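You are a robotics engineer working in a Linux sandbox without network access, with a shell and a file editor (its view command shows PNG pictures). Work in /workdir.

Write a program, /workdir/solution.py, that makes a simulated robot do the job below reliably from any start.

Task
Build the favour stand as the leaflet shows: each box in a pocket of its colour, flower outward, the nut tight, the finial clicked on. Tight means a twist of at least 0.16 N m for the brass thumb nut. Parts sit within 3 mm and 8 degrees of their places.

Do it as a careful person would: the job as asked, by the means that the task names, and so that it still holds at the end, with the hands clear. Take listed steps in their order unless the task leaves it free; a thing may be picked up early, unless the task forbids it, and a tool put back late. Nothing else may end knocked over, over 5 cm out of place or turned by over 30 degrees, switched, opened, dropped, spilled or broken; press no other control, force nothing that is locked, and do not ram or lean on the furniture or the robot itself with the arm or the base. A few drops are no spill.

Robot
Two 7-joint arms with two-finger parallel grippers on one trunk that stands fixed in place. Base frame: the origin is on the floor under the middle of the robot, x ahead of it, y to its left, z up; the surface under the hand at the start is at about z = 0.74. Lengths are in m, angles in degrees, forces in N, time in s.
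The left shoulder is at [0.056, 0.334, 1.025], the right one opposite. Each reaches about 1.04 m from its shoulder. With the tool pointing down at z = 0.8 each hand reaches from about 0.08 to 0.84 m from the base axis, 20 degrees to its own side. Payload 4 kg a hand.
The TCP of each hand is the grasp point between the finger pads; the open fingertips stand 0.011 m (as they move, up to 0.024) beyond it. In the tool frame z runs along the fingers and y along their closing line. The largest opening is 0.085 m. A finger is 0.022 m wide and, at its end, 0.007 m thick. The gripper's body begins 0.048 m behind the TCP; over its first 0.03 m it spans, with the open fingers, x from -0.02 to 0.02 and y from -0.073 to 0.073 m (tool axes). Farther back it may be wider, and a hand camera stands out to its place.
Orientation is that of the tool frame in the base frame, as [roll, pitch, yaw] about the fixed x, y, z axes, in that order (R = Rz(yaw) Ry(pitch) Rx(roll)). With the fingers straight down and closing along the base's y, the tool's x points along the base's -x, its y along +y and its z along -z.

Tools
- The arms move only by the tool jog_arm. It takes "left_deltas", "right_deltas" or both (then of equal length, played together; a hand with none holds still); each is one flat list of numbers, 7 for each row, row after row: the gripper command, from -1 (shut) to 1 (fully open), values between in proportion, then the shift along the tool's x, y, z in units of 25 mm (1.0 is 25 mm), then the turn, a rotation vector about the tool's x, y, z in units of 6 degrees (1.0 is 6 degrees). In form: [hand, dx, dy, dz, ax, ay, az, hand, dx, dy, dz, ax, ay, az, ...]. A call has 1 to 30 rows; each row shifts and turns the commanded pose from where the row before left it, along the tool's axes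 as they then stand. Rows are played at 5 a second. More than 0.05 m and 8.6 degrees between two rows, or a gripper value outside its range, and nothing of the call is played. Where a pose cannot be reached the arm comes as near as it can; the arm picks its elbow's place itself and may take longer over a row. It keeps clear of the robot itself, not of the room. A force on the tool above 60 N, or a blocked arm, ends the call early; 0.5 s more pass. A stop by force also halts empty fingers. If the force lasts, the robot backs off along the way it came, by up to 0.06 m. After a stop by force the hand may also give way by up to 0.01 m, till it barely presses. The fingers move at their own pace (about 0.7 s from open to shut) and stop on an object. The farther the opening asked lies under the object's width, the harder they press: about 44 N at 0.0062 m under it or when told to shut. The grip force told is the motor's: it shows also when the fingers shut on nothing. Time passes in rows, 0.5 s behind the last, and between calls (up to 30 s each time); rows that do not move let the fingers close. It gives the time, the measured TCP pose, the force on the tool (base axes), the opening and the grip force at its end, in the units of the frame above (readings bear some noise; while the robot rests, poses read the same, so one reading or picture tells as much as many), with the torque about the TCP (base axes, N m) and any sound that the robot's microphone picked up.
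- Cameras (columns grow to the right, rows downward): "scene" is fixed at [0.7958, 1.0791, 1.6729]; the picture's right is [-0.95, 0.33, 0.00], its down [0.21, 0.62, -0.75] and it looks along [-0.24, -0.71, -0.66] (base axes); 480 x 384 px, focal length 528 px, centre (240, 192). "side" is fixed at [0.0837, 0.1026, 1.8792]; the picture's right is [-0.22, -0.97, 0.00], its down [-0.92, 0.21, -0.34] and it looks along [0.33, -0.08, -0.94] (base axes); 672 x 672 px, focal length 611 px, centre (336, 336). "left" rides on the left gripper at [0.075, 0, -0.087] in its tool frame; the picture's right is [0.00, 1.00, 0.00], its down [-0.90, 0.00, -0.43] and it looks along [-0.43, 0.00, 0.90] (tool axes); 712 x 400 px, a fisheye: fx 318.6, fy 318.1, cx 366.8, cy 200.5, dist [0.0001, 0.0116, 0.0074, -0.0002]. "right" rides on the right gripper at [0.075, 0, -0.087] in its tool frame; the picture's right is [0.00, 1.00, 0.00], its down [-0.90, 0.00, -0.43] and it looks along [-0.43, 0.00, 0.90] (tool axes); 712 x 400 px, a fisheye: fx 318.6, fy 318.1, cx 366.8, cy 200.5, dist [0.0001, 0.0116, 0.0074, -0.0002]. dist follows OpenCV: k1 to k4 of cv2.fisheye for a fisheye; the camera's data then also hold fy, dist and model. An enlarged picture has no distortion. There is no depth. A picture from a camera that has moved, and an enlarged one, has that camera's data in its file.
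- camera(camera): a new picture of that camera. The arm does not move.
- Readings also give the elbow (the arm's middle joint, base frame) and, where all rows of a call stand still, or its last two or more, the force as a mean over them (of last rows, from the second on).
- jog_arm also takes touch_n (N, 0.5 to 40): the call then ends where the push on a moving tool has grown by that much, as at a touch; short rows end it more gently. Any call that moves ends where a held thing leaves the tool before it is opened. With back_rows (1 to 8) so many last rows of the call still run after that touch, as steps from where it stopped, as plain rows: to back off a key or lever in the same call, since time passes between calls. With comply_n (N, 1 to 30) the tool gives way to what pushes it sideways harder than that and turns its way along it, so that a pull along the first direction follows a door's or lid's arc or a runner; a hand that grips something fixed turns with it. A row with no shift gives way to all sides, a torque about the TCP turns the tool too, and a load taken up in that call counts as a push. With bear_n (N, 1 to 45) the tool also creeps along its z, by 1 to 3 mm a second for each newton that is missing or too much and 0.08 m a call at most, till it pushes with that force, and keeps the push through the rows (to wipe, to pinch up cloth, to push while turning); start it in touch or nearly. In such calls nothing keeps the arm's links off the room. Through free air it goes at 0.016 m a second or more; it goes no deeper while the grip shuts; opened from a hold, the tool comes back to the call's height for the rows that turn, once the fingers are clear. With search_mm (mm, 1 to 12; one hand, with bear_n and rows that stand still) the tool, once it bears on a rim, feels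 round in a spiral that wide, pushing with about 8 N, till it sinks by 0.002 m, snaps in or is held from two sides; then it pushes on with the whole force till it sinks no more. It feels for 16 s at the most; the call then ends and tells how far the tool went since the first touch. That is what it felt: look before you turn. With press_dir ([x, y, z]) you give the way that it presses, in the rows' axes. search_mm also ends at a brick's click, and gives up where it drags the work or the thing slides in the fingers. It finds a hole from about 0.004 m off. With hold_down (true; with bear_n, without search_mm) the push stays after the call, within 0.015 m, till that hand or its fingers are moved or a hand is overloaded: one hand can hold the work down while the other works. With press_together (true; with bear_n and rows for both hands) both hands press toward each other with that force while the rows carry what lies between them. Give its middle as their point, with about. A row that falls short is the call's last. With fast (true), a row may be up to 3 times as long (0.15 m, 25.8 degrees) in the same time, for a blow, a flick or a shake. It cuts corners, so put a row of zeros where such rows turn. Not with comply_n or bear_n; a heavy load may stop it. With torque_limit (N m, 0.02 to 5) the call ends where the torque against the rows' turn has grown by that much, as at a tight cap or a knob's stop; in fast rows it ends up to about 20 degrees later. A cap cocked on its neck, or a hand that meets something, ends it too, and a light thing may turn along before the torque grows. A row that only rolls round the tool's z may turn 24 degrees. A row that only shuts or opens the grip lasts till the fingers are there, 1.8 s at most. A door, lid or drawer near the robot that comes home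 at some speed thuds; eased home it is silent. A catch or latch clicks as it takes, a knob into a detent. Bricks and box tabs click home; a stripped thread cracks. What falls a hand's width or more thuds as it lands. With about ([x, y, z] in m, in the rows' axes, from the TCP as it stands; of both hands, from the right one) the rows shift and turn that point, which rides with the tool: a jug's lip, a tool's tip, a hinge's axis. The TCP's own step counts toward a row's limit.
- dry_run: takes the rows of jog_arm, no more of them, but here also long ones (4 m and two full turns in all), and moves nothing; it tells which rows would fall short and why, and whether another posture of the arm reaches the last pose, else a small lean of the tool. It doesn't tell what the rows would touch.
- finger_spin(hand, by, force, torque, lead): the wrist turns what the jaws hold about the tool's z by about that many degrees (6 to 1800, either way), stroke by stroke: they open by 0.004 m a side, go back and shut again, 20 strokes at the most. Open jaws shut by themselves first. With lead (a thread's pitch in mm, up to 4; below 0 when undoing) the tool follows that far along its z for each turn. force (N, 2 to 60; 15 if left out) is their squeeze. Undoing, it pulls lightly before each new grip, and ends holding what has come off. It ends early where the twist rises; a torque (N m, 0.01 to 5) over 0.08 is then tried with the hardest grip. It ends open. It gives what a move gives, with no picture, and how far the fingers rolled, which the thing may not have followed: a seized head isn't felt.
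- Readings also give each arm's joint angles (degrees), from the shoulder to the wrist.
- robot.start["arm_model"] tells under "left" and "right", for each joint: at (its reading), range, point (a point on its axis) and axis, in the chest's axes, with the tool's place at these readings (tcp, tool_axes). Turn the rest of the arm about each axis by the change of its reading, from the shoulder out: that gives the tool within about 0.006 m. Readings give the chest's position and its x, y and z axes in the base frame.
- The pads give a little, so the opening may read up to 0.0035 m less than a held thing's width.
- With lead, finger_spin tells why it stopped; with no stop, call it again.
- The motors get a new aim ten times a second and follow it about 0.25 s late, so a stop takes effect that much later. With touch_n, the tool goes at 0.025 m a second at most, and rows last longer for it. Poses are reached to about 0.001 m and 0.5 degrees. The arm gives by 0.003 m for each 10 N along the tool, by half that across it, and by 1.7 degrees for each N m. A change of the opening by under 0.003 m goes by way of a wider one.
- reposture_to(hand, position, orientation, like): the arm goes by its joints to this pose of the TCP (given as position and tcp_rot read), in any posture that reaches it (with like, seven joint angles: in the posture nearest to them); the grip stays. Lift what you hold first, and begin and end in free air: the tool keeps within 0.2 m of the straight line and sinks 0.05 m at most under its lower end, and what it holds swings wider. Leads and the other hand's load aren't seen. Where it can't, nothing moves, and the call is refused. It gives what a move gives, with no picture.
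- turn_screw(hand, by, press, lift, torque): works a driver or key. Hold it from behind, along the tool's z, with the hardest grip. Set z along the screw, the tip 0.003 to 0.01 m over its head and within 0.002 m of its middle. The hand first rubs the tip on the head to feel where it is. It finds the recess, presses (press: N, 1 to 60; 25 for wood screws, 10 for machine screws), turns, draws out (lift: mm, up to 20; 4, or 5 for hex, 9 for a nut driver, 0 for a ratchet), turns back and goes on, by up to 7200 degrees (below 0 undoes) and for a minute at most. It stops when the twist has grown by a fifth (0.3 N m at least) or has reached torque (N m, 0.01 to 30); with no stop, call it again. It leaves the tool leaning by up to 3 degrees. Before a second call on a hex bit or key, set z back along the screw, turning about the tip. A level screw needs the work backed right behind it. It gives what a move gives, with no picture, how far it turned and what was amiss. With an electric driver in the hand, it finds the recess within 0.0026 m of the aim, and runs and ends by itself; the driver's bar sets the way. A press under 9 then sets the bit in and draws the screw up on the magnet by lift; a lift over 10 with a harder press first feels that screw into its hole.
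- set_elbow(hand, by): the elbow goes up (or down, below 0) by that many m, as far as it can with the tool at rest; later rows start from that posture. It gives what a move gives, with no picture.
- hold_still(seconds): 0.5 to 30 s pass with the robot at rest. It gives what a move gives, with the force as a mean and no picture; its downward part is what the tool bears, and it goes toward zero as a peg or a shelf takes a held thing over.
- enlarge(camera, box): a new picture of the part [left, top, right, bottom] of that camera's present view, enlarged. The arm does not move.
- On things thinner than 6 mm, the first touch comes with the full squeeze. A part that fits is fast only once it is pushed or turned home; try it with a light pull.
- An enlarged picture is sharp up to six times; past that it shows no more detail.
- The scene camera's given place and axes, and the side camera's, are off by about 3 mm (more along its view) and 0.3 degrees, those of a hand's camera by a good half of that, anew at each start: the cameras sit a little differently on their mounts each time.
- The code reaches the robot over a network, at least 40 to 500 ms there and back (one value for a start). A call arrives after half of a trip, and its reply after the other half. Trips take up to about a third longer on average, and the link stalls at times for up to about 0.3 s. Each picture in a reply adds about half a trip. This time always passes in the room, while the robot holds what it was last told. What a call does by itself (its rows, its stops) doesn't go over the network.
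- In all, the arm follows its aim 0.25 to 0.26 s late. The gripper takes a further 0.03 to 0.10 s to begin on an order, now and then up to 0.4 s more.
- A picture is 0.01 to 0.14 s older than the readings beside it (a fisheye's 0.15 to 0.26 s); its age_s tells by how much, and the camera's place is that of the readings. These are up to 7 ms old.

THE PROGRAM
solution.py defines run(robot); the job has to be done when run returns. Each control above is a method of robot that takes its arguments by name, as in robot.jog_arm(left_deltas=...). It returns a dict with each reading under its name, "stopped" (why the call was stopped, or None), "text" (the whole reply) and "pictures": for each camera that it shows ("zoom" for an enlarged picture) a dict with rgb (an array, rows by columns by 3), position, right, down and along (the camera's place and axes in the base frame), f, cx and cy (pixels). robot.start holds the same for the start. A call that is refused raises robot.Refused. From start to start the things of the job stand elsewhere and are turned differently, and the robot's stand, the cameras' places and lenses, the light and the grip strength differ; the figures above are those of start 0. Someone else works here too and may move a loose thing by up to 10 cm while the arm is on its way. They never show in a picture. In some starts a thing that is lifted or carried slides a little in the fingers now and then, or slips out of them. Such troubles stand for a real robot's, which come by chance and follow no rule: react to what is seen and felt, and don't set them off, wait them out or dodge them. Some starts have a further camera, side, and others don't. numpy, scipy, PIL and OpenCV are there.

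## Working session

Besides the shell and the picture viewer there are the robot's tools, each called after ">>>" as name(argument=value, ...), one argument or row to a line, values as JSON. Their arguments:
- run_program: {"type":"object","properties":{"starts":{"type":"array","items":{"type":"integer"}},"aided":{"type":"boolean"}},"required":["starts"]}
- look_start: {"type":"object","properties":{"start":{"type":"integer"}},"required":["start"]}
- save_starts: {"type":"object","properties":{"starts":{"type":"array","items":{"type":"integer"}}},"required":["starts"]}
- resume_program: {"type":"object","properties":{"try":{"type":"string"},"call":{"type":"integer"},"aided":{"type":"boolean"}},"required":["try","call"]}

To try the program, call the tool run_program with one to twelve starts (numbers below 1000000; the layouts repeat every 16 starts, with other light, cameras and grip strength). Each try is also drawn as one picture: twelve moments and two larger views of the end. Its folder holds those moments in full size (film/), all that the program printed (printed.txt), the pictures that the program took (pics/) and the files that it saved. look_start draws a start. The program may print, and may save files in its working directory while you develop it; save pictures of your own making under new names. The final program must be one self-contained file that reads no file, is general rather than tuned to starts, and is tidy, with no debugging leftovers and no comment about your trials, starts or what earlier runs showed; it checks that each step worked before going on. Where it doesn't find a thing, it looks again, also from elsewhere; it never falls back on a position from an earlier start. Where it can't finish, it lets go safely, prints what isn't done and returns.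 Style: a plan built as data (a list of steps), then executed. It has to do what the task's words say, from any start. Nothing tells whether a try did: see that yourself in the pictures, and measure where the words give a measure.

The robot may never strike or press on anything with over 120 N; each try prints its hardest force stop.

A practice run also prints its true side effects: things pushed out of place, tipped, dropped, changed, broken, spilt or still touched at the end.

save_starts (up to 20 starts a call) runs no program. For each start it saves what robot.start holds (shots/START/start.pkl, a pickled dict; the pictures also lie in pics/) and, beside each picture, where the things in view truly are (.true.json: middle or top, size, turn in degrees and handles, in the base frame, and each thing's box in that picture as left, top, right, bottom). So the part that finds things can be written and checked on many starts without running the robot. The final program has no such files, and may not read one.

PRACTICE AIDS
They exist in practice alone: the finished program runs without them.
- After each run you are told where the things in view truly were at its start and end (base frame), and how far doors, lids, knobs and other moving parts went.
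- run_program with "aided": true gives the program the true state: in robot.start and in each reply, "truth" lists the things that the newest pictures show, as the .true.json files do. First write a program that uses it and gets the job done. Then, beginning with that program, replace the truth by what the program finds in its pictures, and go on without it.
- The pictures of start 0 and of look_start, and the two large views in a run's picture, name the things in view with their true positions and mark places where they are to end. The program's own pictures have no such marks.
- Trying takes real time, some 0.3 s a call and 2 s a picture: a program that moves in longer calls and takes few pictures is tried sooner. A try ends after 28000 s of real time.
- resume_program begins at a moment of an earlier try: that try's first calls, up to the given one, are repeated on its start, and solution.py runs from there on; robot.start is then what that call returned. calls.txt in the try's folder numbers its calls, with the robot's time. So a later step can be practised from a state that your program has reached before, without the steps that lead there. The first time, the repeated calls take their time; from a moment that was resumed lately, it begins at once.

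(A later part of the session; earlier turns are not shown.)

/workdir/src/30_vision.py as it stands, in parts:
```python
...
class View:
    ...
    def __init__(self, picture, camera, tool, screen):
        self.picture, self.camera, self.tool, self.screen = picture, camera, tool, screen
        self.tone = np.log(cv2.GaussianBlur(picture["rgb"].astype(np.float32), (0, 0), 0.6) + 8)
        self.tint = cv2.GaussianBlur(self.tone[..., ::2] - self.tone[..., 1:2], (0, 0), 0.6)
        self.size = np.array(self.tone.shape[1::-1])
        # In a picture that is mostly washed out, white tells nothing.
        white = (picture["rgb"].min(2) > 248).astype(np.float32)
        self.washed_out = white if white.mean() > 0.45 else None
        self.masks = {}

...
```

```bash
cd /workdir; cat src/60_job*
```

```text
# ---------------------------------------------------------------------------- the job

# Where the parts of a kind go: their poses on the parent part; how far above them they first meet
# what they fit into; from how far above they are brought down; and how far above they may be let go.
Seating = namedtuple("Seating", "kind parent seats mouth rise slack")

# Survey poses of the left hand: offset from the board's middle, height, and forward tilt.
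SURVEY = [((-0.05, 0.44), 1.05, 5), ((0.11, 0.42), 1.05, 25), ((0.1, 0.27), 1.07, 45),
          ((0.04, 0.08), 1.07, 50), ((-0.03, 0.16), 1.05, 10)]
OTHER_VIEWS = [(0.05, 0.07), (-0.06, -0.07), (0.06, -0.05), (-0.04, 0.08), (0.1, 0)]  # shifts of these
TIGHT = 0.21  # N m, with a margin over what the task asks for
NUT_HOME = 0.1575  # the height of the tightened nut on the base


def looking_down(x, y, z, tilt):
    return shift(x, y, z) @ turn("z", 180) @ DOWN @ turn("y", tilt)


def furniture(board):
    """The table and what stands round it, placed by the board."""
    far, high = 2.0, (0.5, 2.0)
    around = [block((-far, far), (-far, far), (0.5, TABLE_TOP)),
              block(*np.outer(BOARD_HALF + 0.004, (-1, 1)), (0.7, BOARD_TOP)),
              block((-far, far), (-far, -0.68), high),
              block((0.59, far), (-far, far), high),
              block((-0.1, far), (0.7, far), (0.5, 0.95)),
              block((0.32, far), (0.34, far), (1.05, 2.0)),
              block((0.32, far), (-far, -0.34), (1.05, 2.0))]
    return [solid.at(frame(board)) for solid in around]


def leaflet_solid(pose):
    """The room that the leaflet and its prop take up."""
    height = 0.27
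    side = [(-0.01, 0), (0.2, 0), (LEAFLET_LEAN * height - 0.01, height), (0.2, height)]
    return Solid([(x, y, TABLE_TOP + z) for x, z in side for y in (-0.235, 0.235)]).at(pose)


def misfit(thing, seat):
    """How far a thing is from a seat, in metres and in degrees."""
    kind, poses = thing.kind, [thing.pose @ flip for flip in thing.kind.flips]
    if kind.is_round:
        tilt = min(angle(pose[:3, 2], seat[:3, 2]) for pose in poses)
    else:
        tilt = min(norm(rotation_between(thing.pose @ yaw, seat)) for yaw in kind.turns)
    return norm(thing.middle - apply(seat, kind.middle)), tilt


def is_seated(thing, seat, leeway=1.0):
    distance, tilt = misfit(thing, seat)
    if not isinstance(thing.kind, Box):  # the rod centres it
        return distance < 0.005 and tilt < 7
    return distance < 0.003 * leeway and tilt < 7 * leeway


def is_astray(thing, base):
    """Whether a loose thing has come to lie on the stand."""
    return norm((thing.middle - base.middle)[:2]) < 0.15


class Job:
    def __init__(self, robot):
        self.link = Link(robot)
        self.arms = [Arm(self.link, "left"), Arm(self.link, "right")]
        self.trunk = [block((-0.1, 0.17), (-0.48, 0.48), (0.5, 0.747)),
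                      block((0.02, 0.1), (-0.04, 0.04), (0.7, 2.0))]
        self.trunk += [lathe((0.05, 0.7), (0.05, 1.06), count=8).at(frame(arm.shoulder * [1, 1, 0]))
                       for arm in self.arms]
        # Till the room has been seen, the hands stay high and near.
        self.room = [block((-2, 2), (-2, 2), (0.5, 0.94)), block((0.7, 2), (-2, 2), (0.5, 2)),
                     block((-2, 2), (-2, -0.58), (0.5, 2))]
        self.board, self.things, self.parking_room = None, [], {}
        self.up_to_date, self.twist = False, 0.0
        self.other_views = itertools.cycle(OTHER_VIEWS)
        self.attempts = Counter()  # with each arm and grasp, since a part last went in

    # -- what is where

    def built(self, kind=None):
        return [thing for thing in self.things if thing.built and kind in (None, thing.kind)]

    def loose(self, kind=None):
        return [thing for thing in self.things if not thing.built and kind in (None, thing.kind)]

    @property
    def progress(self):
        return len(self.built()) + (self.twist >= TIGHT)

    def others(self, *things):
        return [thing for thing in self.things if thing not in things]

    def obstacles(self, arm, *ignored):
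        """All that an arm has to keep clear of, with the other arm parked."""
        things = [solid for thing in self.others(arm.load, *ignored) for solid in thing.solids]
        return self.room + self.trunk + things + self.parking_room[self.other(arm).name]

    def other(self, arm):
        return self.arms[arm is self.arms[0]]

    def free_seats(self, seating):
        seats = [self.built(seating.parent)[0].pose @ seat for seat in seating.seats]
        return [seat for seat in seats
                if all(misfit(thing, seat)[0] > 0.02 for thing in self.built(seating.kind))]

    # -- getting about

    def travel(self, arm, way, solids=None):
        if solids is None:
            self.park(self.other(arm))
            solids = self.obstacles(arm)
        goal = arm.exact(way.joints, way.pose)
        for stop in route(arm, goal, solids)[:-1]:
            arm.swing(stop)
        arm.swing(goal, way.pose)

    def visit(self, arm, pose):
        """Takes a hand to a pose, if it can get there."""
        way = reach(arm, [pose], arm.width, self.obstacles(arm))
        if way:
            self.travel(arm, way)
        return way

    def park(self, arm):
        if not arm.parked:
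            solids = self.room + self.trunk + self.other(arm).solids
            solids += [solid for thing in self.others(arm.load) for solid in thing.solids]
            pose = looking_down(0.36, 0.36 * arm.side, 1.07, 25)
            self.travel(arm, reach(arm, [pose], arm.width, self.room), solids)
            arm.parked, arm.home, self.parking_room[arm.name] = True, [arm.joints], arm.solids

    # -- looking

    def snapshot(self, arm, *zoom):
        view = arm.look(*zoom)
        view.screen += arm.load.solids if arm.load else []
        return view

    def first_look(self):
        """Parks the hands, and learns the cameras' white and where the table stands."""
        views = []
        for arm in sorted(self.arms, key=lambda arm: -abs(arm.pose[1, 3])):
            self.park(arm)
            own = [arm.first_view, arm.look()]
            balance_white(own)
            views += own
        self.board = find_board(views)
        self.room = furniture(self.board) + [block((self.board[0] + 0.26, 2), (-2, 2), (0.5, 1.02))]

    def sweep(self, offset):
        """Wide views of the whole table from both hands."""
        views = []
        for arm in sorted(self.arms, key=lambda arm: arm.parked):
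            for (x, y), z, tilt in SURVEY:
                x, y = self.board[:2] + offset + [x, y * arm.side]
                if self.visit(arm, looking_down(x, y, z, tilt)):
                    if not arm.load and arm.opening < OPEN:
                        arm.grip(OPEN)
                    views.append(self.snapshot(arm))
            self.park(arm)
            views.append(self.snapshot(arm))
        return views

    def circle_stand(self, arm):
        """Close views of the stand, with the camera on different sides of it."""
        centre, views = self.built(BASE)[0].pose[:3, 3], []
        x, y = (centre - arm.shoulder)[:2]
        lean = turn("z", np.degrees(np.arctan2(y, x))) @ turn("y", -np.clip(100 * np.hypot(x, y) - 50, 0, 25))
        for roll in (260, 180, 100):
            pose = frame(centre + [0, 0, 0.035]) @ lean @ turn("z", roll) @ DOWN @ shift(z=-0.235)
            if self.visit(arm, pose):
                views.append(self.snapshot(arm, centre + [0, 0, 0.02], 0.14))
        return views

    def fit_stand(self, parts, views, play, reaches=COARSE):
        """Fits parts of the stand as one body that slides on the board."""
        return fit(parts, views, self.others(*parts), parts[0].pose,
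                   (play, play, 1e-5), (0.001, 0.001, 1000 * play), reaches)

    def find_stand(self, views):
        """Finds the base, and moves along with it what has been built on it."""
        stand = self.built()
        result = stand and self.fit_stand(stand, views, 0.003)
        if result and result.support > 0.65:
            self.move_stand(result.motion)
        elif not (base := find_plate(BASE, views, [], [BOARD_TOP])):
            return False
        elif stand:
            pose = min((base.pose @ yaw for yaw in BASE.turns),
                       key=lambda pose: norm(rotation_between(pose, stand[0].pose)))
            pose[2, 3] = stand[0].pose[2, 3]
            self.move_stand(pose @ inv(stand[0].pose))
            self.move_stand(self.fit_stand(stand, views, 0.005).motion)
        else:
            base.built, base.pose[2, 3], self.things = True, BOARD_TOP, [base]
            calibrate(base, views + [view for arm in self.arms[::-1] for view in self.circle_stand(arm)])
        if self.built(TIER):
            self.follow_stand(views, TIER)
        return True

    def move_stand(self, motion, but=()):
        """Moves what has been built, unless that is by no more than the pictures may err."""
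        base = self.built(BASE)[0].pose
        if norm((motion @ base - base)[:3, 3]) > 0.0025 or norm(rotation_between(motion @ base, base)) > 1.5:
            for thing in self.others(*but):
                thing.pose = motion @ thing.pose if thing.built else thing.pose

    def survey(self):
        """Finds everything anew, looking from other places while something is missing."""
        if self.up_to_date:
            return
        if self.board is None:
            self.first_look()
        views, held = [], [arm.load for arm in self.arms if arm.load]
        for offset in itertools.chain([(0, 0)], itertools.islice(self.other_views, 2)):
            views = views[-12:] + self.sweep(offset)
            if not self.things:
                for arm in self.arms:
                    balance_white([view for view in views if view.camera is arm.camera])
                self.board = find_board(views)
                self.room = furniture(self.board) + [leaflet_solid(find_leaflet(views, self.board))]
            if self.find_stand(views):
                stand = [thing for thing in self.built() if not self.is_gone(thing, views)]
                self.things = stand + held + find_parts(views, stand + held, self.board)
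                self.up_to_date = True
                if len(self.things) == sum(KIT.values()):
                    return
        if not self.up_to_date:
            raise Surprise("the base was not found")

    def is_gone(self, thing, views):
        if isinstance(thing.kind, Plate):
            return False
        share = colour_share(thing, views, self.others(thing))
        return share is not None and share < 0.2

    def follow_stand(self, views, parent=BASE):
        """Checks on the stand and follows it if it has shifted a little; the tier has play on the rod."""
        parts = self.built(TIER) + self.built(PINK) if parent is TIER else self.built()
        result = self.fit_stand(parts, views, 0.002, COARSE[1:])
        if result.count < 24:
            return
        if result.support < 0.5:
            raise Surprise("the stand is not where it was")
        if parent is BASE:
            return self.move_stand(result.motion)
        for thing in parts:
            thing.pose = result.motion @ thing.pose
        self.move_stand(shift(*(parts[0].pose - self.built(BASE)[0].pose)[:2, 3]), but=parts)

    def check_neighbours(self, thing, view):
        for other in self.loose():
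            if other is not thing and norm(other.middle - thing.middle) < 0.2 and self.is_gone(other, [view]):
                raise Surprise(f"a {other.kind.name} is not where it was")

    def check_load(self, arm):
        """Measures how the part sits in the fingers; gives False if it is not made out."""
        thing = arm.load
        view = arm.look(thing.middle, thing.kind.radius + 0.012)
        seen, agreed = find_in_hand(thing, arm.pose, view, self.others(thing))
        if agreed > 0.5:
            thing.pose, arm.hold = seen.pose, inv(arm.pose) @ seen.pose
        return agreed > 0.5

    def lookout(self, arm, way):
        """A stop next to the end of a way, at which the load is not seen against its own colour."""
        kind, eye, solids = arm.load.kind, arm.camera.mount[:3, 3], self.obstacles(arm)
        edges = np.vstack([group.points for group in kind.edges(apply(inv(arm.hold), eye))])
        beyond, alike = 4 * apply(arm.hold, edges) - 3 * eye, backdrops(kind, self.others(arm.load))

        def cost(offset):
            pose = frame(offset) @ way.pose
            blurred = sum(solid.hides(apply(pose, eye), apply(pose, beyond), 0.003) for solid in alike)
            return np.mean(blurred > 0) + 2.5 * norm(offset)

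        offsets = np.vstack([np.zeros(3), circle(0.035, 0.01, 8), circle(0.07, 0.02, 8)])
        for offset in itertools.takewhile(np.any, sorted(offsets, key=cost)):
            poses = np.array([frame(share * offset) @ way.pose for share in (1, 0.5, 0)])
            stop = reach(arm, poses, arm.width, solids, way.joints)
            if (stop and abs(stop.joints - way.joints).max() < 25
                    and gaps(placed(poses[:2], arm.skin), solids).min() > 0.008):
                return stop
        return way

    # -- choosing

    def picks(self, thing, grasps):
        found = []
        for arm in self.arms:
            obstacles = self.obstacles(arm, thing)
            found += filter(None, (plan_pick(arm, thing, grasp, obstacles) for grasp in grasps))
        return [pick._replace(cost=pick.cost + 5 * max(self.attempts[pick.arm, id(pick.grasp)] - 1, 0))
                for pick in found]

    def endings(self, seating, seat, *ignored):
        """For each arm and grasp that can bring a part to the seat, what that costs."""
        kind, costs = seating.kind, {}
        for arm in self.arms:
            obstacles = self.obstacles(arm, *ignored)
            for grasp in kind.grasps:
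                place = plan_place(arm, inv(grasp.pose), grasp.width,
                                   [seat @ yaw for yaw in kind.turns], seating.rise, obstacles)
                if place:
                    costs[arm, id(grasp)] = place.cost + 2 * arm.parked
        return costs

    def free_spots(self, thing):
        """Places on the board with room round them, the handiest first."""
        half = BOARD_HALF - (0.086 if thing.kind is TIER else 0.045)
        spots = grid(np.linspace(-half[0], half[0], 7), np.linspace(-half[1], half[1], 21), BOARD_TOP)
        spots = spots.reshape(-1, 3) + self.board
        solids = [solid for other in self.others(thing) for solid in other.solids]
        room = gaps(spots[:, None] + [0, 0, 0.008], solids, 0.2).min(1) - thing.kind.radius
        cost = norm(spots[:, :2] - [0.42, 0], axis=1) + 4 * (0.06 - room).clip(min=0)
        return [spots[index] for index in np.argsort(cost) if room[index] > 0.02]

    def plan_relay(self, thing, picks, wanted):
        """A pick, and a place on the board from which one of the wanted grasps can take over.
< truncated lines 318-376 >
...- handling

    def examine(self, pick):
        """Looks at a part from close by; gives False if that calls for another plan."""
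        arm, thing, kind = pick.arm, pick.thing, pick.thing.kind
        self.travel(arm, pick.reach)
        arm.grip(pick.opening)
        view, others = arm.look(), self.others(thing)
        self.check_neighbours(thing, view)
        if not isinstance(kind, (Box, Plate)):
            view = arm.look(thing.middle, kind.radius + 0.015)
        views = [view if is_astray(thing, self.built(BASE)[0]) else veiled(view, backdrops(kind, others))]
        seen, agreed = refit(Thing(kind, thing.pose @ pick.symmetry), views, others,
                             (0.004, 0.004, 0.001), (3, 3, 8))
        if agreed < 0.6:
            raise Surprise(f"the {kind.name} is not where it was")
        seen = settle(seen, agreed, views, others, self.board)[0]
        same = not isinstance(kind, Box) or face_flower(seen, [view], others)
        thing.pose, tool = seen.pose, seen.pose @ pick.grasp.pose
        return same and reach(arm, [tool @ BACK_OFF, tool], pick.opening, self.obstacles(arm, thing))

    def pick_up(self, pick):
        arm, thing, kind = pick.arm, pick.thing, pick.thing.kind
        tool = thing.pose @ pick.grasp.pose
        arm.glide(tool @ shift(z=-0.04))
        if arm.glide(tool, touch_n=5)["stopped"]:
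            arm.glide(arm.pose @ BACK_OFF)
            raise Surprise(f"the fingers met something beside the {kind.name}")
        arm.grip(pick.grasp.width - kind.squeeze)
        if not arm.gripping or abs(arm.width - pick.grasp.width) > 0.004:
            arm.grip(pick.opening)
            arm.glide(arm.pose @ BACK_OFF)
            raise Surprise(f"the fingers did not close on the {kind.name} as expected")
        # The pads have centred the part between them.
        error = inv(tool) @ arm.pose
        arm.load, arm.hold = thing, shift(-error[0, 3], 0, -error[2, 3]) @ inv(pick.grasp.pose)
        base = self.built(BASE)[0].pose
        outward, rise = (thing.middle - base[:3, 3]) * [1, 1, 0], 0.06
        if norm(outward) < 0.015:  # it is on the rod
            rise = max(rise, base[2, 3] + STUD_TOP + 0.02 - thing.pose[2, 3])
        elif norm(outward) < kind.radius + 0.02:  # it could catch on what is on the rod
            arm.glide(frame(0.004 * unit(outward) + [0, 0, 0.002]) @ arm.pose)
        arm.glide(shift(z=rise) @ arm.pose)

    def let_go(self, arm):
        arm.load = None
        arm.grip(arm.width + 0.011)
        arm.glide(arm.pose @ BACK_OFF)

    def set_aside(self, arm, target=None):
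        """Sets the load down on the board."""
        thing = arm.load
        place = target is not None and plan_lay(arm, arm.hold, arm.width, target, self.obstacles(arm))
        if not place:
            grasp = Grasp(inv(arm.hold), arm.width, 0)
            relay = self.plan_relay(thing, [Pick(0, arm, thing, None, grasp, None, None)], {})
            place = relay and plan_lay(arm, arm.hold, arm.width, relay[1], self.obstacles(arm))
        if place:
            self.travel(arm, place.reach)
            self.check_load(arm)
        else:
            self.park(arm)
        in_place = place and norm(rotation_between(thing.pose, place.target)) < 25
        self.set_down(arm, shift(z=-0.012) @ place.target @ inv(arm.hold) if in_place else None)

    def set_down(self, arm, goal=None):
        """Lowers the load till it touches, straight down unless there is a goal, and lets go."""
        if goal is None:
            goal = shift(z=TABLE_TOP - 0.003 - apply(arm.pose, arm.skin)[:, 2].min()) @ arm.aim
        arm.glide(goal, slow=0.018, touch_n=3)
        self.let_go(arm)

    def seat_load(self, arm, seating, seat):
        """Brings the load to a seat and lowers it home; gives False if it would not go."""
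        kind, thing, parent = seating.kind, arm.load, self.built(seating.parent)[0]
        place = plan_place(arm, arm.hold, arm.width, [seat @ yaw for yaw in kind.turns],
                           seating.rise, self.obstacles(arm))
        if not place:
            return False
        on_parent, lookout = inv(parent.pose) @ place.target, self.lookout(arm, place.reach)
        self.travel(arm, lookout)
        for attempt in range(3):
            self.follow_stand([arm.look()], seating.parent)
            target = parent.pose @ on_parent
            if not (self.check_load(arm) and norm(rotation_between(thing.pose, target)) < 30
                    and plan_place(arm, arm.hold, arm.width, [target], seating.rise, self.obstacles(arm))):
                return False
            above = shift(z=seating.rise) @ target @ inv(arm.hold)
            arm.glide(above)
            if self.lower(arm, seating, target, insist=attempt > 0):
                return True
            arm.glide(shift(z=(above - arm.pose)[2, 3]) @ arm.pose)
            arm.glide(lookout.pose)
        return False

    def lower(self, arm, seating, target, insist):
        """Lowers the load, feeling for the way in if it stops short of its seat."""
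        def height():
            return arm.load.pose[2, 3] - target[2, 3]

        def is_stopped_above(level, slow):
            return arm.glide(shift(z=level) @ target @ inv(arm.hold), slow=slow, touch_n=4)["stopped"]

        if seating.mouth > 0.015 and is_stopped_above(seating.mouth - 0.006, 0.012):
            arm.feel_in(6)
            if height() > seating.mouth - 0.003 or norm((arm.load.pose - target)[:2, 3]) > 0.007:
                return False
            target = shift(*(arm.load.pose - target)[:2, 3]) @ target
        if seating.kind is FINIAL:
            clicks = self.link.clicks
            is_stopped_above(-0.003, 0.016)
            if self.link.clicks == clicks:
                arm.feel_in(12)
            return self.link.clicks > clicks or self.resists_pull(arm)
        while True:  # a part that rubs on the rod goes on from where the hand has given way
            before = height()
            is_stopped_above(-0.004, 0.014)
            if height() < seating.slack or before - height() < 0.002:
                break
            target = shift(*(arm.load.pose - target)[:2, 3]) @ target
        if insist and seating.slack <= height() < seating.mouth:
            arm.feel_in(5)
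        return height() < seating.slack

    def resists_pull(self, arm):
        step = [*(0.0003 * arm.pose[2, :3]), 0, 0, 0]
        return bool(arm.jog([step] * 20, touch_n=2.5)["stopped"]) and arm.read("contact_force")[2] < -1

    def confirm(self, arm, thing, seating):
        """Looks whether a part that has been let go sits in its seat."""
        kind = thing.kind
        seat = min(self.free_seats(seating), key=lambda seat: misfit(thing, seat)[0])
        view = arm.look() if isinstance(kind, (Box, Plate)) else arm.look(thing.middle, kind.radius + 0.015)
        guess = Thing(kind, shift(*(seat - thing.pose)[:3, 3]) @ thing.pose, built=True)
        play = ((0.002, 0.002, 0.001), (3, 3, 4)) if isinstance(kind, Box) else ((0.0007, 0.0007, 0.001), (1, 1, 4))
        seen, agreed = refit(guess, [view], self.others(thing), *play, COARSE[1:])
        if agreed > 0.5 and is_seated(seen, seat):
            thing.pose, thing.built = seen.pose, True
        elif kind is FINIAL:  # it has been heard or felt to hold
            thing.built = True
        else:
            raise Surprise(f"the {kind.name} does not sit in its place")

    # -- the steps

    def adopt(self, things, seating, leeway):
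        """Counts those of the things as built that lie in a seat as they are; a finial needs its click."""
        for thing in things:
            if thing.kind is seating.kind and thing.kind is not FINIAL:
                thing.built = any(is_seated(thing, seat, leeway) for seat in self.free_seats(seating))
        return any(thing.built for thing in things)

    def put(self, seating):
        """Fills all seats of a seating."""
        for arm in self.arms:
            if arm.load:
                self.set_aside(arm)
        self.adopt(self.loose(), seating, leeway=0.5)
        for _ in range(6 * len(seating.seats)):
            if not self.free_seats(seating):
                return
            pick, target, is_seat = self.choose(seating)
            self.attempts[pick.arm, id(pick.grasp)] += 1
            if not self.examine(pick) or self.adopt([pick.thing], seating, leeway=0.8):
                continue
            self.pick_up(pick)
            if not is_seat:
                self.set_aside(pick.arm, target)
            elif self.seat_load(pick.arm, seating, target):
                self.let_go(pick.arm)
                self.confirm(pick.arm, pick.thing, seating)
                self.attempts.clear()
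            else:
                raise Surprise(f"the {seating.kind.name} did not go in")
        if self.free_seats(seating):
            raise Surprise(f"the {seating.kind.name} would not go into its place")

    def tighten(self):
        """Spins the nut down with the fingers, then measures its twist."""
        if self.twist >= TIGHT:
            return
        nut, base, grasp = self.built(NUT)[0], self.built(BASE)[0], NUT.grasps[0]
        height = max(nut.middle[2] - NUT.middle[2] - base.pose[2, 3], NUT_HOME)
        targets = [base.pose @ shift(z=height) @ yaw for yaw in NUT.turns]
        places = [(plan_place(arm, inv(grasp.pose), 0.04, targets, 0.04, self.obstacles(arm, nut)), arm)
                  for arm in self.arms]
        place, arm = min((pair for pair in places if pair[0]), default=(None, None),
                         key=lambda pair: pair[0].cost + 5 * pair[1].parked)
        if not place:
            raise Surprise("no hand gets at the nut")
        on_base = inv(base.pose) @ place.target
        self.travel(arm, place.reach)
        arm.grip(0.045)
        self.follow_stand([arm.look()], TIER)
        unloaded = arm.torque()
        if arm.glide(base.pose @ on_base @ grasp.pose, touch_n=5)["stopped"]:
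            raise Surprise("the fingers met something beside the nut")
        for _ in range(7):
            if arm.act("finger_spin", hand=arm.name, by=1800, lead=1, torque=TIGHT)["stopped"]:
                self.twist = arm.try_twist(unloaded + TIGHT) - unloaded
                if self.twist >= TIGHT or arm.width < grasp.width - 0.004:
                    break
        arm.grip(0.045)
        arm.glide(arm.pose @ BACK_OFF)
        home = base.pose @ shift(z=NUT_HOME)
        seen, agreed = refit(Thing(NUT, home), [arm.look(home[:3, 3], 0.035)], self.others(nut),
                             (0.0005, 0.0005, 0.004), (1, 1, 1))
        nut.pose = seen.pose
        if agreed < 0.5 or abs(nut.middle[2] - NUT.middle[2] - home[2, 3]) > 0.0045 or self.twist < TIGHT:
            self.twist = 0.0
            raise Surprise("the nut is not down and tight")
        print(f"The nut holds a twist of {self.twist:.2f} N m.")

    def inspect(self):
        """Looks over the finished stand from all sides; this leaves the hands parked."""
        views = self.sweep((0, 0))
        self.find_stand(views)
        for seating in SEATINGS:
            seats = [self.built(seating.parent)[0].pose @ seat for seat in seating.seats]
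            for box in self.built(seating.kind):
                box.pose, others = min(seats, key=lambda seat: misfit(box, seat)[0]), self.others(box)
                result = fit([box], views, others, frame(box.middle), [0.001] * 3, [1.5] * 3, FINE)
                box.built = (result.count < 20 or result.support > 0.55) and face_flower(box, views, others)
        for thing in self.built(FINIAL):
            thing.built = not self.is_gone(thing, views)
        if self.loose():
            raise Surprise(f"a {self.loose()[0].kind.name} does not sit in its place")

    def recover(self):
        """Takes the hands up and away from the work after a surprise, and sets down what they hold."""
        self.up_to_date = False
        for arm in self.arms:
            if not (arm.parked or arm.load):  # what lay between its fingers may be anywhere now
                self.things = [thing for thing in self.things
                               if thing.built or norm(thing.middle - arm.pose[:3, 3]) > 0.06]
                arm.grip(min(arm.width + 0.011, OPEN))
                arm.glide(shift(z=np.clip(0.97 - arm.pose[2, 3], 0, 0.04)) @ arm.pose)
            elif arm.load:
                with suppress(Surprise):
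                    self.set_aside(arm)

    def give_up(self):
        """Puts down what is held and takes the hands clear, as far as that can be done."""
        self.recover()
        for arm in self.arms:
            with suppress(Surprise):
                if arm.load:
                    self.set_down(arm)
                self.park(arm)


def in_pockets(kind, plate):
    return Seating(kind, plate, [pose for colour, pose in plate.pockets if colour == kind.colour],
                   mouth=0.006, rise=0.065, slack=0.0025)


def on_rod(kind, height, meets):
    return Seating(kind, BASE, [shift(z=height)], mouth=meets - height, rise=STUD_TOP + 0.02 - height,
                   slack=0.003 if kind is NUT else 0.012)


SEATINGS = [in_pockets(BLUE, BASE), in_pockets(MINT, BASE), in_pockets(PINK, TIER)]
Step = namedtuple("Step", "words action arguments", defaults=[()])
PLAN = [
    Step("find the base and the parts", Job.survey),
    Step("four blue boxes in the blue pockets", Job.put, [SEATINGS[0]]),
    Step("four mint boxes in the mint pockets", Job.put, [SEATINGS[1]]),
    Step("the long pillar on the rod", Job.put, [on_rod(PILLAR, 0.014, SHOULDER)]),
    Step("the upper tier on the rod", Job.put, [on_rod(TIER, 0.089, SHOULDER)]),
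    Step("the short collar on the rod", Job.put, [on_rod(COLLAR, 0.115, SHOULDER)]),
    Step("the nut on the stud", Job.put, [on_rod(NUT, 0.1635, STUD_TOP)]),
    Step("the nut tight", Job.tighten),
    Step("four pink boxes in the pink pockets", Job.put, [SEATINGS[2]]),
    Step("the finial clicked on", Job.put, [on_rod(FINIAL, 0.172, STUD_TOP)]),
    Step("a last look, and the hands clear", Job.inspect),
]
PATIENCE = 6  # so many surprises in a row, with nothing gained between them, end the job


def run(robot):
    """Works through the plan. After a surprise it starts over; steps that are done pass at once."""
    job, done, progress, setbacks = Job(robot), set(), 0, 0
    while setbacks < PATIENCE:
        try:
            if setbacks:
                job.recover()
            for step in PLAN:
                done.discard(step.words)
                step.action(job, *step.arguments)
                done.add(step.words)
            print("The favour stand is built.")
            return
        except Surprise as surprise:
            print(f"Looking again: {surprise}.")
            setbacks = 1 if job.progress > progress else setbacks + 1
            progress = max(progress, job.progress)
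    job.give_up()
    print("Not done: " + "; ".join(step.words for step in PLAN if step.words not in done) + ".")
```

```bash
cd /workdir; sed -i 's/white.mean() > 0.45/white.mean() > 0.4/' src/30_vision.py; sed -n 316,378p src/60_job.py; dev/build.sh dev; timeout 200 dev/py dev/plantest.py 3 2>&1 | tail -5
```

```text
    def plan_relay(self, thing, picks, wanted):
        """A pick, and a place on the board from which one of the wanted grasps can take over.

        Failing that, a place where the thing at least lies in a better way.
        """
        kind, fallback = thing.kind, None
        obstacles = {arm: self.obstacles(arm, thing) for arm in self.arms}
        takers = [(arm, grasp) for arm in self.arms for grasp in kind.grasps if (arm, id(grasp)) in wanted]
        takers.sort(key=lambda taker: taker[1].cost + wanted[taker[0], id(taker[1])])
        for rest, spot in itertools.product(kind.rests, self.free_spots(thing)[:12]):
            lying = shift(z=-apply(rest, kind.skin)[:, 2].min()) @ rest
            lying = frame(-apply(lying, kind.middle) * [1, 1, 0]) @ lying
            options = []
            for yaw, pick in itertools.product(yaws(30), sorted(picks, key=lambda pick: pick.cost)[:6]):
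                target = frame(spot) @ yaw @ lying
                place = plan_lay(pick.arm, inv(pick.grasp.pose), pick.grasp.width, target, obstacles[pick.arm])
                if place:
                    options.append((pick.cost + place.cost, pick, target))
            for _, pick, target in sorted(options, key=lambda option: option[0]):
                fallback = fallback or (pick, target)
                if not takers or any(plan_pick(arm, Thing(kind, target), grasp, obstacles[arm])
                                     for arm, grasp in takers[:4]):
                    return pick, target
            if fallback and rest is not kind.rests[0]:
                break
        return fallback

    def choose(self, seating):
        """The next pick for a seating, with either its seat or a place on the board."""
        things = self.loose(seating.kind)
        if not things:
            raise Surprise(f"no {seating.kind.name} was found")
        picks = {thing: self.picks(thing, thing.kind.grasps) for thing in things}
        astray = [thing for thing in things if is_astray(thing, self.built(BASE)[0])]
        direct, wanted = [], {}
        for seat in self.free_seats(seating):
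            endings = self.endings(seating, seat, *astray)
            wanted.update(endings)
            options = [(pick.cost + endings[pick.arm, id(pick.grasp)], pick, seat)
                       for thing in astray or things for pick in picks[thing]
                       if (pick.arm, id(pick.grasp)) in endings]
            if options:
                direct.append(min(options, key=lambda option: option[0]))
        if direct:  # the hardest seat first, while there is still a choice of parts
            _, pick, seat = max(direct, key=lambda option: option[0])
            return pick, seat, True
        for thing in sorted(things, key=lambda thing: min([pick.cost for pick in picks[thing]] + [np.inf])):
            picks[thing] = picks[thing] or self.picks(thing, thing.kind.rough_grasps)
            relay = picks[thing] and wanted and self.plan_relay(thing, picks[thing], wanted)
            if relay:
                return (*relay, False)
        # Something is in the way: move the nearest loose thing aside.
        focus = things[0].middle if wanted else self.free_seats(seating)[0][:3, 3]
        for thing in sorted(self.loose(), key=lambda thing: norm(thing.middle - focus)):
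            if (thing is not things[0] or not wanted) and norm(thing.middle - focus) < 0.15:
                relay = self.plan_relay(thing, self.picks(thing, thing.kind.grasps), {})
                if relay:
                    return (*relay, False)
        raise Surprise(f"no way was found to bring the {seating.kind.name} to its place")

    # -- handling

    def examine(self, pick):
2112 solution.py
The nut holds a twist of 0.30 N m.
3 sim 718 cpu 25 calls 240 bluL14:2 bluL12:3 bluL12:1 bluL1:2 minR12:2 minL14:2 minL3:3 minL12:6 pilR0:3 tieR4:1 colR0:2 nutR2:9 pinR12:1 pinR0:2 pinR14:4 pinL12:1 finL0:1
```

>>> run_program(
  starts=[43,1042,1005,1059,1077,1008],
  aided=true,
)

```text
start 43: the program ran to its end; ended at 1741 s after 606 calls; force stops 0; side effects: none; picture: runs/028_start43/film.png
truly, at the start (base frame, m): favour stand base middle [0.587, -0.158, 0.838], turned -10.0 degrees; upper tier middle [0.56, -0.43, 0.761], turned -90.0 degrees; long pillar middle [0.729, -0.558, 0.777], turned -64.0 degrees; short collar middle [0.305, -0.517, 0.76], turned 38.0 degrees; small blue favour box middle [0.65, 0.174, 0.771], turned 111.0 degrees; small mint favour box middle [0.636, 0.295, 0.768], turned 148.0 degrees; small blue favour box middle [0.342, -0.079, 0.771], turned 113.0 degrees; small mint favour box middle [0.38, 0.123, 0.771], turned -148.0 degrees; small blue favour box middle [0.376, 0.301, 0.768], turned -138.0 degrees; small mint favour box middle [0.339, 0.191, 0.771], turned -63.0 degrees; small blue favour box middle [0.52, 0.065, 0.771], turned 175.0 degrees; small mint favour box middle [0.454, 0.347, 0.763], turned -40.0 degrees; small pink favour box middle [0.525, 0.138, 0.771], turned 5.0 degrees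; small pink favour box middle [0.733, -0.346, 0.763], turned 175.0 degrees; small pink favour box middle [0.525, -0.619, 0.768], turned -105.0 degrees; small pink favour box middle [0.38, -0.399, 0.771], turned 26.0 degrees
truly, at the end (base frame, m): favour stand base middle [0.587, -0.158, 0.838], turned -10.0 degrees; upper tier middle [0.56, -0.43, 0.761], turned -90.0 degrees; long pillar middle [0.729, -0.558, 0.777], turned -64.0 degrees; short collar middle [0.305, -0.517, 0.76], turned 38.0 degrees; small blue favour box middle [0.65, 0.174, 0.771], turned 111.0 degrees; small mint favour box middle [0.636, 0.295, 0.768], turned 148.0 degrees; small blue favour box middle [0.688, -0.175, 0.785], turned 80.0 degrees; small mint favour box middle [0.38, 0.123, 0.771], turned -148.0 degrees; small blue favour box middle [0.376, 0.301, 0.768], turned -138.0 degrees; small mint favour box middle [0.339, 0.191, 0.771], turned -63.0 degrees; small blue favour box middle [0.52, 0.065, 0.771], turned 175.0 degrees; small mint favour box middle [0.454, 0.347, 0.763], turned -40.0 degrees; small pink favour box middle [0.525, 0.138, 0.771], turned 5.0 degrees; small pink favour box middle [0.733, -0.346, 0.763], turned 175.0 degrees; small pink favour box middle [0.525, -0.619, 0.768], turned -105.0 degrees; small pink favour box middle [0.38, -0.399, 0.771], turned 27.0 degrees
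Looking again: the blue box has left the fingers.
Looking again: the blue box is not where it was.
Looking again: the blue box is not where it was.
Looking again: a blue box is not where it was.
Looking again: a blue box is not where it was.
Looking again: a blue box is not where it was.
Looking again: a blue box is not where it was.
Not done: four blue boxes in the blue pockets; four mint boxes in the mint pockets; the long pillar on the rod; the upper tier on the rod; the short collar on the rod; the nut on the stud; the nut tight; four pink boxes in the pink pockets; the finial clicked on; a last look, and the hands clear.

start 1042: the program ran to its end; ended at 927 s after 378 calls; force stops 0; side effects: none; picture: runs/028_start1042/film.png
truly, at the start (base frame, m): favour stand base middle [0.465, 0.04, 0.838], turned -90.0 degrees; upper tier middle [0.621, -0.242, 0.76], turned 158.0 degrees; long pillar middle [0.337, -0.329, 0.785], turned 166.0 degrees; short collar middle [0.434, -0.38, 0.768], turned -155.0 degrees; small blue favour box middle [0.426, 0.354, 0.771], turned 67.0 degrees; small mint favour box middle [0.409, 0.522, 0.763], turned 160.0 degrees; small blue favour box middle [0.596, 0.522, 0.763], turned 76.0 degrees; small mint favour box middle [0.321, 0.385, 0.771], turned -10.0 degrees; small blue favour box middle [0.563, 0.445, 0.771], turned 49.0 degrees; small mint favour box middle [0.335, 0.479, 0.771], turned -43.0 degrees; small blue favour box middle [0.529, 0.298, 0.771], turned 91.0 degrees; small mint favour box middle [0.264, 0.275, 0.768], turned 130.0 degrees; small pink favour box middle [0.275, -0.01, 0.769], turned 154.0 degrees; small pink favour box middle [0.647, -0.079, 0.763], turned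 -2.0 degrees; small pink favour box middle [0.497, -0.462, 0.763], turned 146.0 degrees; small pink favour box middle [0.351, -0.169, 0.771], turned -68.0 degrees
truly, at the end (base frame, m): favour stand base middle [0.465, 0.04, 0.838], turned -90.0 degrees; upper tier middle [0.465, 0.041, 0.85], turned 90.0 degrees; long pillar middle [0.465, 0.04, 0.799], turned 171.0 degrees; short collar middle [0.465, 0.041, 0.883], turned -154.0 degrees; small blue favour box middle [0.362, 0.041, 0.785], turned -90.0 degrees; small mint favour box middle [0.392, -0.033, 0.785], turned -45.0 degrees; small blue favour box middle [0.465, -0.063, 0.785], turned 0.0 degrees; small mint favour box middle [0.538, -0.032, 0.785], turned 45.0 degrees; small blue favour box middle [0.568, 0.04, 0.785], turned 90.0 degrees; small mint favour box middle [0.392, 0.112, 0.785], turned -135.0 degrees; small blue favour box middle [0.465, 0.143, 0.785], turned 180.0 degrees; small mint favour box middle [0.538, 0.114, 0.785], turned 136.0 degrees; small pink favour box middle [0.41, 0.041, 0.866], turned -89.0 degrees; small pink favour box middle [0.466, -0.015, 0.866], turned 0.0 degrees; small pink favour box middle [0.464, 0.097, 0.866], turned -180.0 degrees; small pink favour box middle [0.521, 0.041, 0.866], turned 90.0 degrees
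The nut holds a twist of 0.22 N m.
The favour stand is built.

start 1005: the program ran to its end; ended at 1045 s after 412 calls; force stops 0; side effects: none; picture: runs/028_start1005/film.png
truly, at the start (base frame, m): favour stand base middle [0.515, 0.09, 0.838], turned -90.0 degrees; upper tier middle [0.622, -0.174, 0.761], turned -116.0 degrees; long pillar middle [0.514, -0.399, 0.755], turned 1.0 degrees; short collar middle [0.474, -0.228, 0.768], turned 53.0 degrees; small blue favour box middle [0.484, 0.407, 0.771], turned -63.0 degrees; small mint favour box middle [0.766, 0.41, 0.763], turned -142.0 degrees; small blue favour box middle [0.719, 0.251, 0.763], turned 71.0 degrees; small mint favour box middle [0.336, 0.41, 0.771], turned 92.0 degrees; small blue favour box middle [0.543, 0.478, 0.771], turned 0.0 degrees; small mint favour box middle [0.496, 0.324, 0.771], turned 107.0 degrees; small blue favour box middle [0.581, 0.384, 0.771], turned 97.0 degrees; small mint favour box middle [0.413, 0.261, 0.771], turned -170.0 degrees; small pink favour box middle [0.605, 0.279, 0.771], turned 126.0 degrees; small pink favour box middle [0.32, -0.297, 0.768], turned 108.0 degrees; small pink favour box middle [0.321, -0.161, 0.768], turned 165.0 degrees; small pink favour box middle [0.387, -0.32, 0.771], turned -96.0 degrees
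truly, at the end (base frame, m): favour stand base middle [0.515, 0.09, 0.838], turned -90.0 degrees; upper tier middle [0.515, 0.09, 0.85], turned -90.0 degrees; long pillar middle [0.515, 0.089, 0.799], turned 105.0 degrees; short collar middle [0.515, 0.09, 0.883], turned 63.0 degrees; small blue favour box middle [0.516, 0.193, 0.785], turned 180.0 degrees; small mint favour box middle [0.589, 0.163, 0.785], turned 135.0 degrees; small blue favour box middle [0.516, -0.013, 0.785], turned 0.0 degrees; small mint favour box middle [0.443, 0.017, 0.785], turned -45.0 degrees; small blue favour box middle [0.618, 0.091, 0.785], turned 90.0 degrees; small mint favour box middle [0.589, 0.018, 0.785], turned 45.0 degrees; small blue favour box middle [0.412, 0.089, 0.785], turned -90.0 degrees; small mint favour box middle [0.443, 0.164, 0.785], turned -135.0 degrees; small pink favour box middle [0.459, 0.091, 0.866], turned -90.0 degrees; small pink favour box middle [0.516, 0.035, 0.866], turned 0.0 degrees; small pink favour box middle [0.571, 0.09, 0.866], turned 90.0 degrees; small pink favour box middle [0.515, 0.146, 0.866], turned 180.0 degrees
Looking again: the short collar is not where it was.
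The nut holds a twist of 0.26 N m.
The favour stand is built.

start 1059: the program ran to its end; ended at 1021 s after 380 calls; force stops 0; side effects: none; picture: runs/028_start1059/film.png
truly, at the start (base frame, m): favour stand base middle [0.515, -0.06, 0.838], turned -90.0 degrees; upper tier middle [0.56, -0.33, 0.761], turned -90.0 degrees; long pillar middle [0.46, -0.491, 0.785], turned 75.0 degrees; short collar middle [0.728, -0.221, 0.76], turned 37.0 degrees; small blue favour box middle [0.654, 0.283, 0.771], turned 110.0 degrees; small mint favour box middle [0.362, 0.162, 0.771], turned 163.0 degrees; small blue favour box middle [0.515, 0.269, 0.771], turned -154.0 degrees; small mint favour box middle [0.408, 0.24, 0.771], turned -172.0 degrees; small blue favour box middle [0.307, 0.069, 0.763], turned 89.0 degrees; small mint favour box middle [0.638, 0.217, 0.771], turned -20.0 degrees; small blue favour box middle [0.583, 0.288, 0.771], turned 159.0 degrees; small mint favour box middle [0.35, 0.312, 0.771], turned -32.0 degrees; small pink favour box middle [0.347, 0.397, 0.767], turned 180.0 degrees; small pink favour box middle [0.342, -0.18, 0.771], turned -154.0 degrees; small pink favour box middle [0.51, -0.58, 0.763], turned 133.0 degrees; small pink favour box middle [0.438, -0.398, 0.771], turned -97.0 degrees
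truly, at the end (base frame, m): favour stand base middle [0.515, -0.06, 0.838], turned -90.0 degrees; upper tier middle [0.515, -0.06, 0.85], turned 0.0 degrees; long pillar middle [0.514, -0.06, 0.799], turned 148.0 degrees; short collar middle [0.515, -0.06, 0.883], turned 77.0 degrees; small blue favour box middle [0.617, -0.059, 0.785], turned 90.0 degrees; small mint favour box middle [0.587, -0.133, 0.785], turned 45.0 degrees; small blue favour box middle [0.516, 0.043, 0.785], turned 180.0 degrees; small mint favour box middle [0.589, 0.013, 0.785], turned 135.0 degrees; small blue favour box middle [0.515, -0.163, 0.785], turned 0.0 degrees; small mint favour box middle [0.443, -0.133, 0.785], turned -45.0 degrees; small blue favour box middle [0.413, -0.06, 0.785], turned -90.0 degrees; small mint favour box middle [0.443, 0.012, 0.785], turned -135.0 degrees; small pink favour box middle [0.46, -0.061, 0.866], turned -89.0 degrees; small pink favour box middle [0.515, -0.116, 0.866], turned 0.0 degrees; small pink favour box middle [0.572, -0.059, 0.866], turned 90.0 degrees; small pink favour box middle [0.515, -0.004, 0.866], turned -180.0 degrees
The nut holds a twist of 0.27 N m.
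The favour stand is built.

start 1077: the program ran to its end; ended at 972 s after 405 calls; force stops 0; side effects: none; picture: runs/028_start1077/film.png
truly, at the start (base frame, m): favour stand base middle [0.65, 0.043, 0.838], turned 15.0 degrees; upper tier middle [0.61, -0.23, 0.761], turned -90.0 degrees; long pillar middle [0.743, -0.313, 0.777], turned -104.0 degrees; short collar middle [0.615, -0.376, 0.768], turned -2.0 degrees; small blue favour box middle [0.68, 0.487, 0.77], turned 42.0 degrees; small mint favour box middle [0.622, 0.273, 0.771], turned -113.0 degrees; small blue favour box middle [0.763, 0.276, 0.763], turned 170.0 degrees; small mint favour box middle [0.371, 0.184, 0.767], turned -89.0 degrees; small blue favour box middle [0.522, 0.495, 0.768], turned 105.0 degrees; small mint favour box middle [0.367, 0.425, 0.767], turned 95.0 degrees; small blue favour box middle [0.611, 0.395, 0.771], turned -113.0 degrees; small mint favour box middle [0.7, 0.373, 0.771], turned -117.0 degrees; small pink favour box middle [0.392, -0.01, 0.771], turned -84.0 degrees; small pink favour box middle [0.497, -0.361, 0.771], turned 64.0 degrees; small pink favour box middle [0.436, -0.145, 0.771], turned 19.0 degrees; small pink favour box middle [0.362, -0.229, 0.767], turned -99.0 degrees
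truly, at the end (base frame, m): favour stand base middle [0.65, 0.043, 0.838], turned 15.0 degrees; upper tier middle [0.65, 0.043, 0.85], turned -76.0 degrees; long pillar middle [0.65, 0.043, 0.799], turned -72.0 degrees; short collar middle [0.65, 0.042, 0.883], turned 106.0 degrees; small blue favour box middle [0.624, 0.143, 0.785], turned -165.0 degrees; small mint favour box middle [0.56, 0.095, 0.785], turned -120.0 degrees; small blue favour box middle [0.55, 0.016, 0.785], turned -76.0 degrees; small mint favour box middle [0.738, -0.009, 0.785], turned 60.0 degrees; small blue favour box middle [0.75, 0.07, 0.785], turned 105.0 degrees; small mint favour box middle [0.702, 0.132, 0.785], turned 150.0 degrees; small blue favour box middle [0.677, -0.057, 0.785], turned 15.0 degrees; small mint favour box middle [0.597, -0.046, 0.785], turned -31.0 degrees; small pink favour box middle [0.636, 0.097, 0.866], turned -165.0 degrees; small pink favour box middle [0.664, -0.011, 0.866], turned 15.0 degrees; small pink favour box middle [0.705, 0.058, 0.866], turned 104.0 degrees; small pink favour box middle [0.596, 0.029, 0.866], turned -76.0 degrees
The nut holds a twist of 0.41 N m.
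The favour stand is built.

start 1008: the program ran to its end; ended at 922 s after 414 calls; force stops 0; side effects: none; picture: runs/028_start1008/film.png
truly, at the start (base frame, m): favour stand base middle [0.602, -0.021, 0.838], turned 88.0 degrees; upper tier middle [0.56, -0.28, 0.761], turned -90.0 degrees; long pillar middle [0.766, -0.37, 0.777], turned -177.0 degrees; short collar middle [0.354, -0.361, 0.768], turned -151.0 degrees; small blue favour box middle [0.501, 0.352, 0.771], turned 40.0 degrees; small mint favour box middle [0.326, 0.378, 0.769], turned 69.0 degrees; small blue favour box middle [0.496, 0.456, 0.767], turned 71.0 degrees; small mint favour box middle [0.496, 0.198, 0.771], turned 66.0 degrees; small blue favour box middle [0.346, 0.279, 0.771], turned -34.0 degrees; small mint favour box middle [0.426, 0.459, 0.767], turned -123.0 degrees; small blue favour box middle [0.745, 0.276, 0.763], turned -27.0 degrees; small mint favour box middle [0.621, 0.486, 0.763], turned -6.0 degrees; small pink favour box middle [0.337, 0.143, 0.771], turned 140.0 degrees; small pink favour box middle [0.419, 0.054, 0.771], turned 46.0 degrees; small pink favour box middle [0.312, -0.195, 0.767], turned -80.0 degrees; small pink favour box middle [0.584, -0.531, 0.763], turned -135.0 degrees
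truly, at the end (base frame, m): favour stand base middle [0.602, -0.021, 0.838], turned 88.0 degrees; upper tier middle [0.602, -0.021, 0.85], turned -92.0 degrees; long pillar middle [0.603, -0.021, 0.799], turned -133.0 degrees; short collar middle [0.602, -0.02, 0.883], turned 155.0 degrees; small blue favour box middle [0.705, -0.024, 0.785], turned 88.0 degrees; small mint favour box middle [0.532, 0.054, 0.785], turned -136.0 degrees; small blue favour box middle [0.598, -0.124, 0.785], turned -2.0 degrees; small mint favour box middle [0.673, -0.096, 0.785], turned 43.0 degrees; small blue favour box middle [0.5, -0.016, 0.785], turned -92.0 degrees; small mint favour box middle [0.678, 0.05, 0.785], turned 133.0 degrees; small blue favour box middle [0.606, 0.083, 0.785], turned 178.0 degrees; small mint favour box middle [0.527, -0.091, 0.785], turned -47.0 degrees; small pink favour box middle [0.604, 0.036, 0.866], turned 178.0 degrees; small pink favour box middle [0.658, -0.022, 0.866], turned 88.0 degrees; small pink favour box middle [0.601, -0.077, 0.866], turned -2.0 degrees; small pink favour box middle [0.547, -0.019, 0.866], turned -92.0 degrees
Looking again: the blue box has left the fingers.
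The nut holds a twist of 0.25 N m.
The favour stand is built.
```

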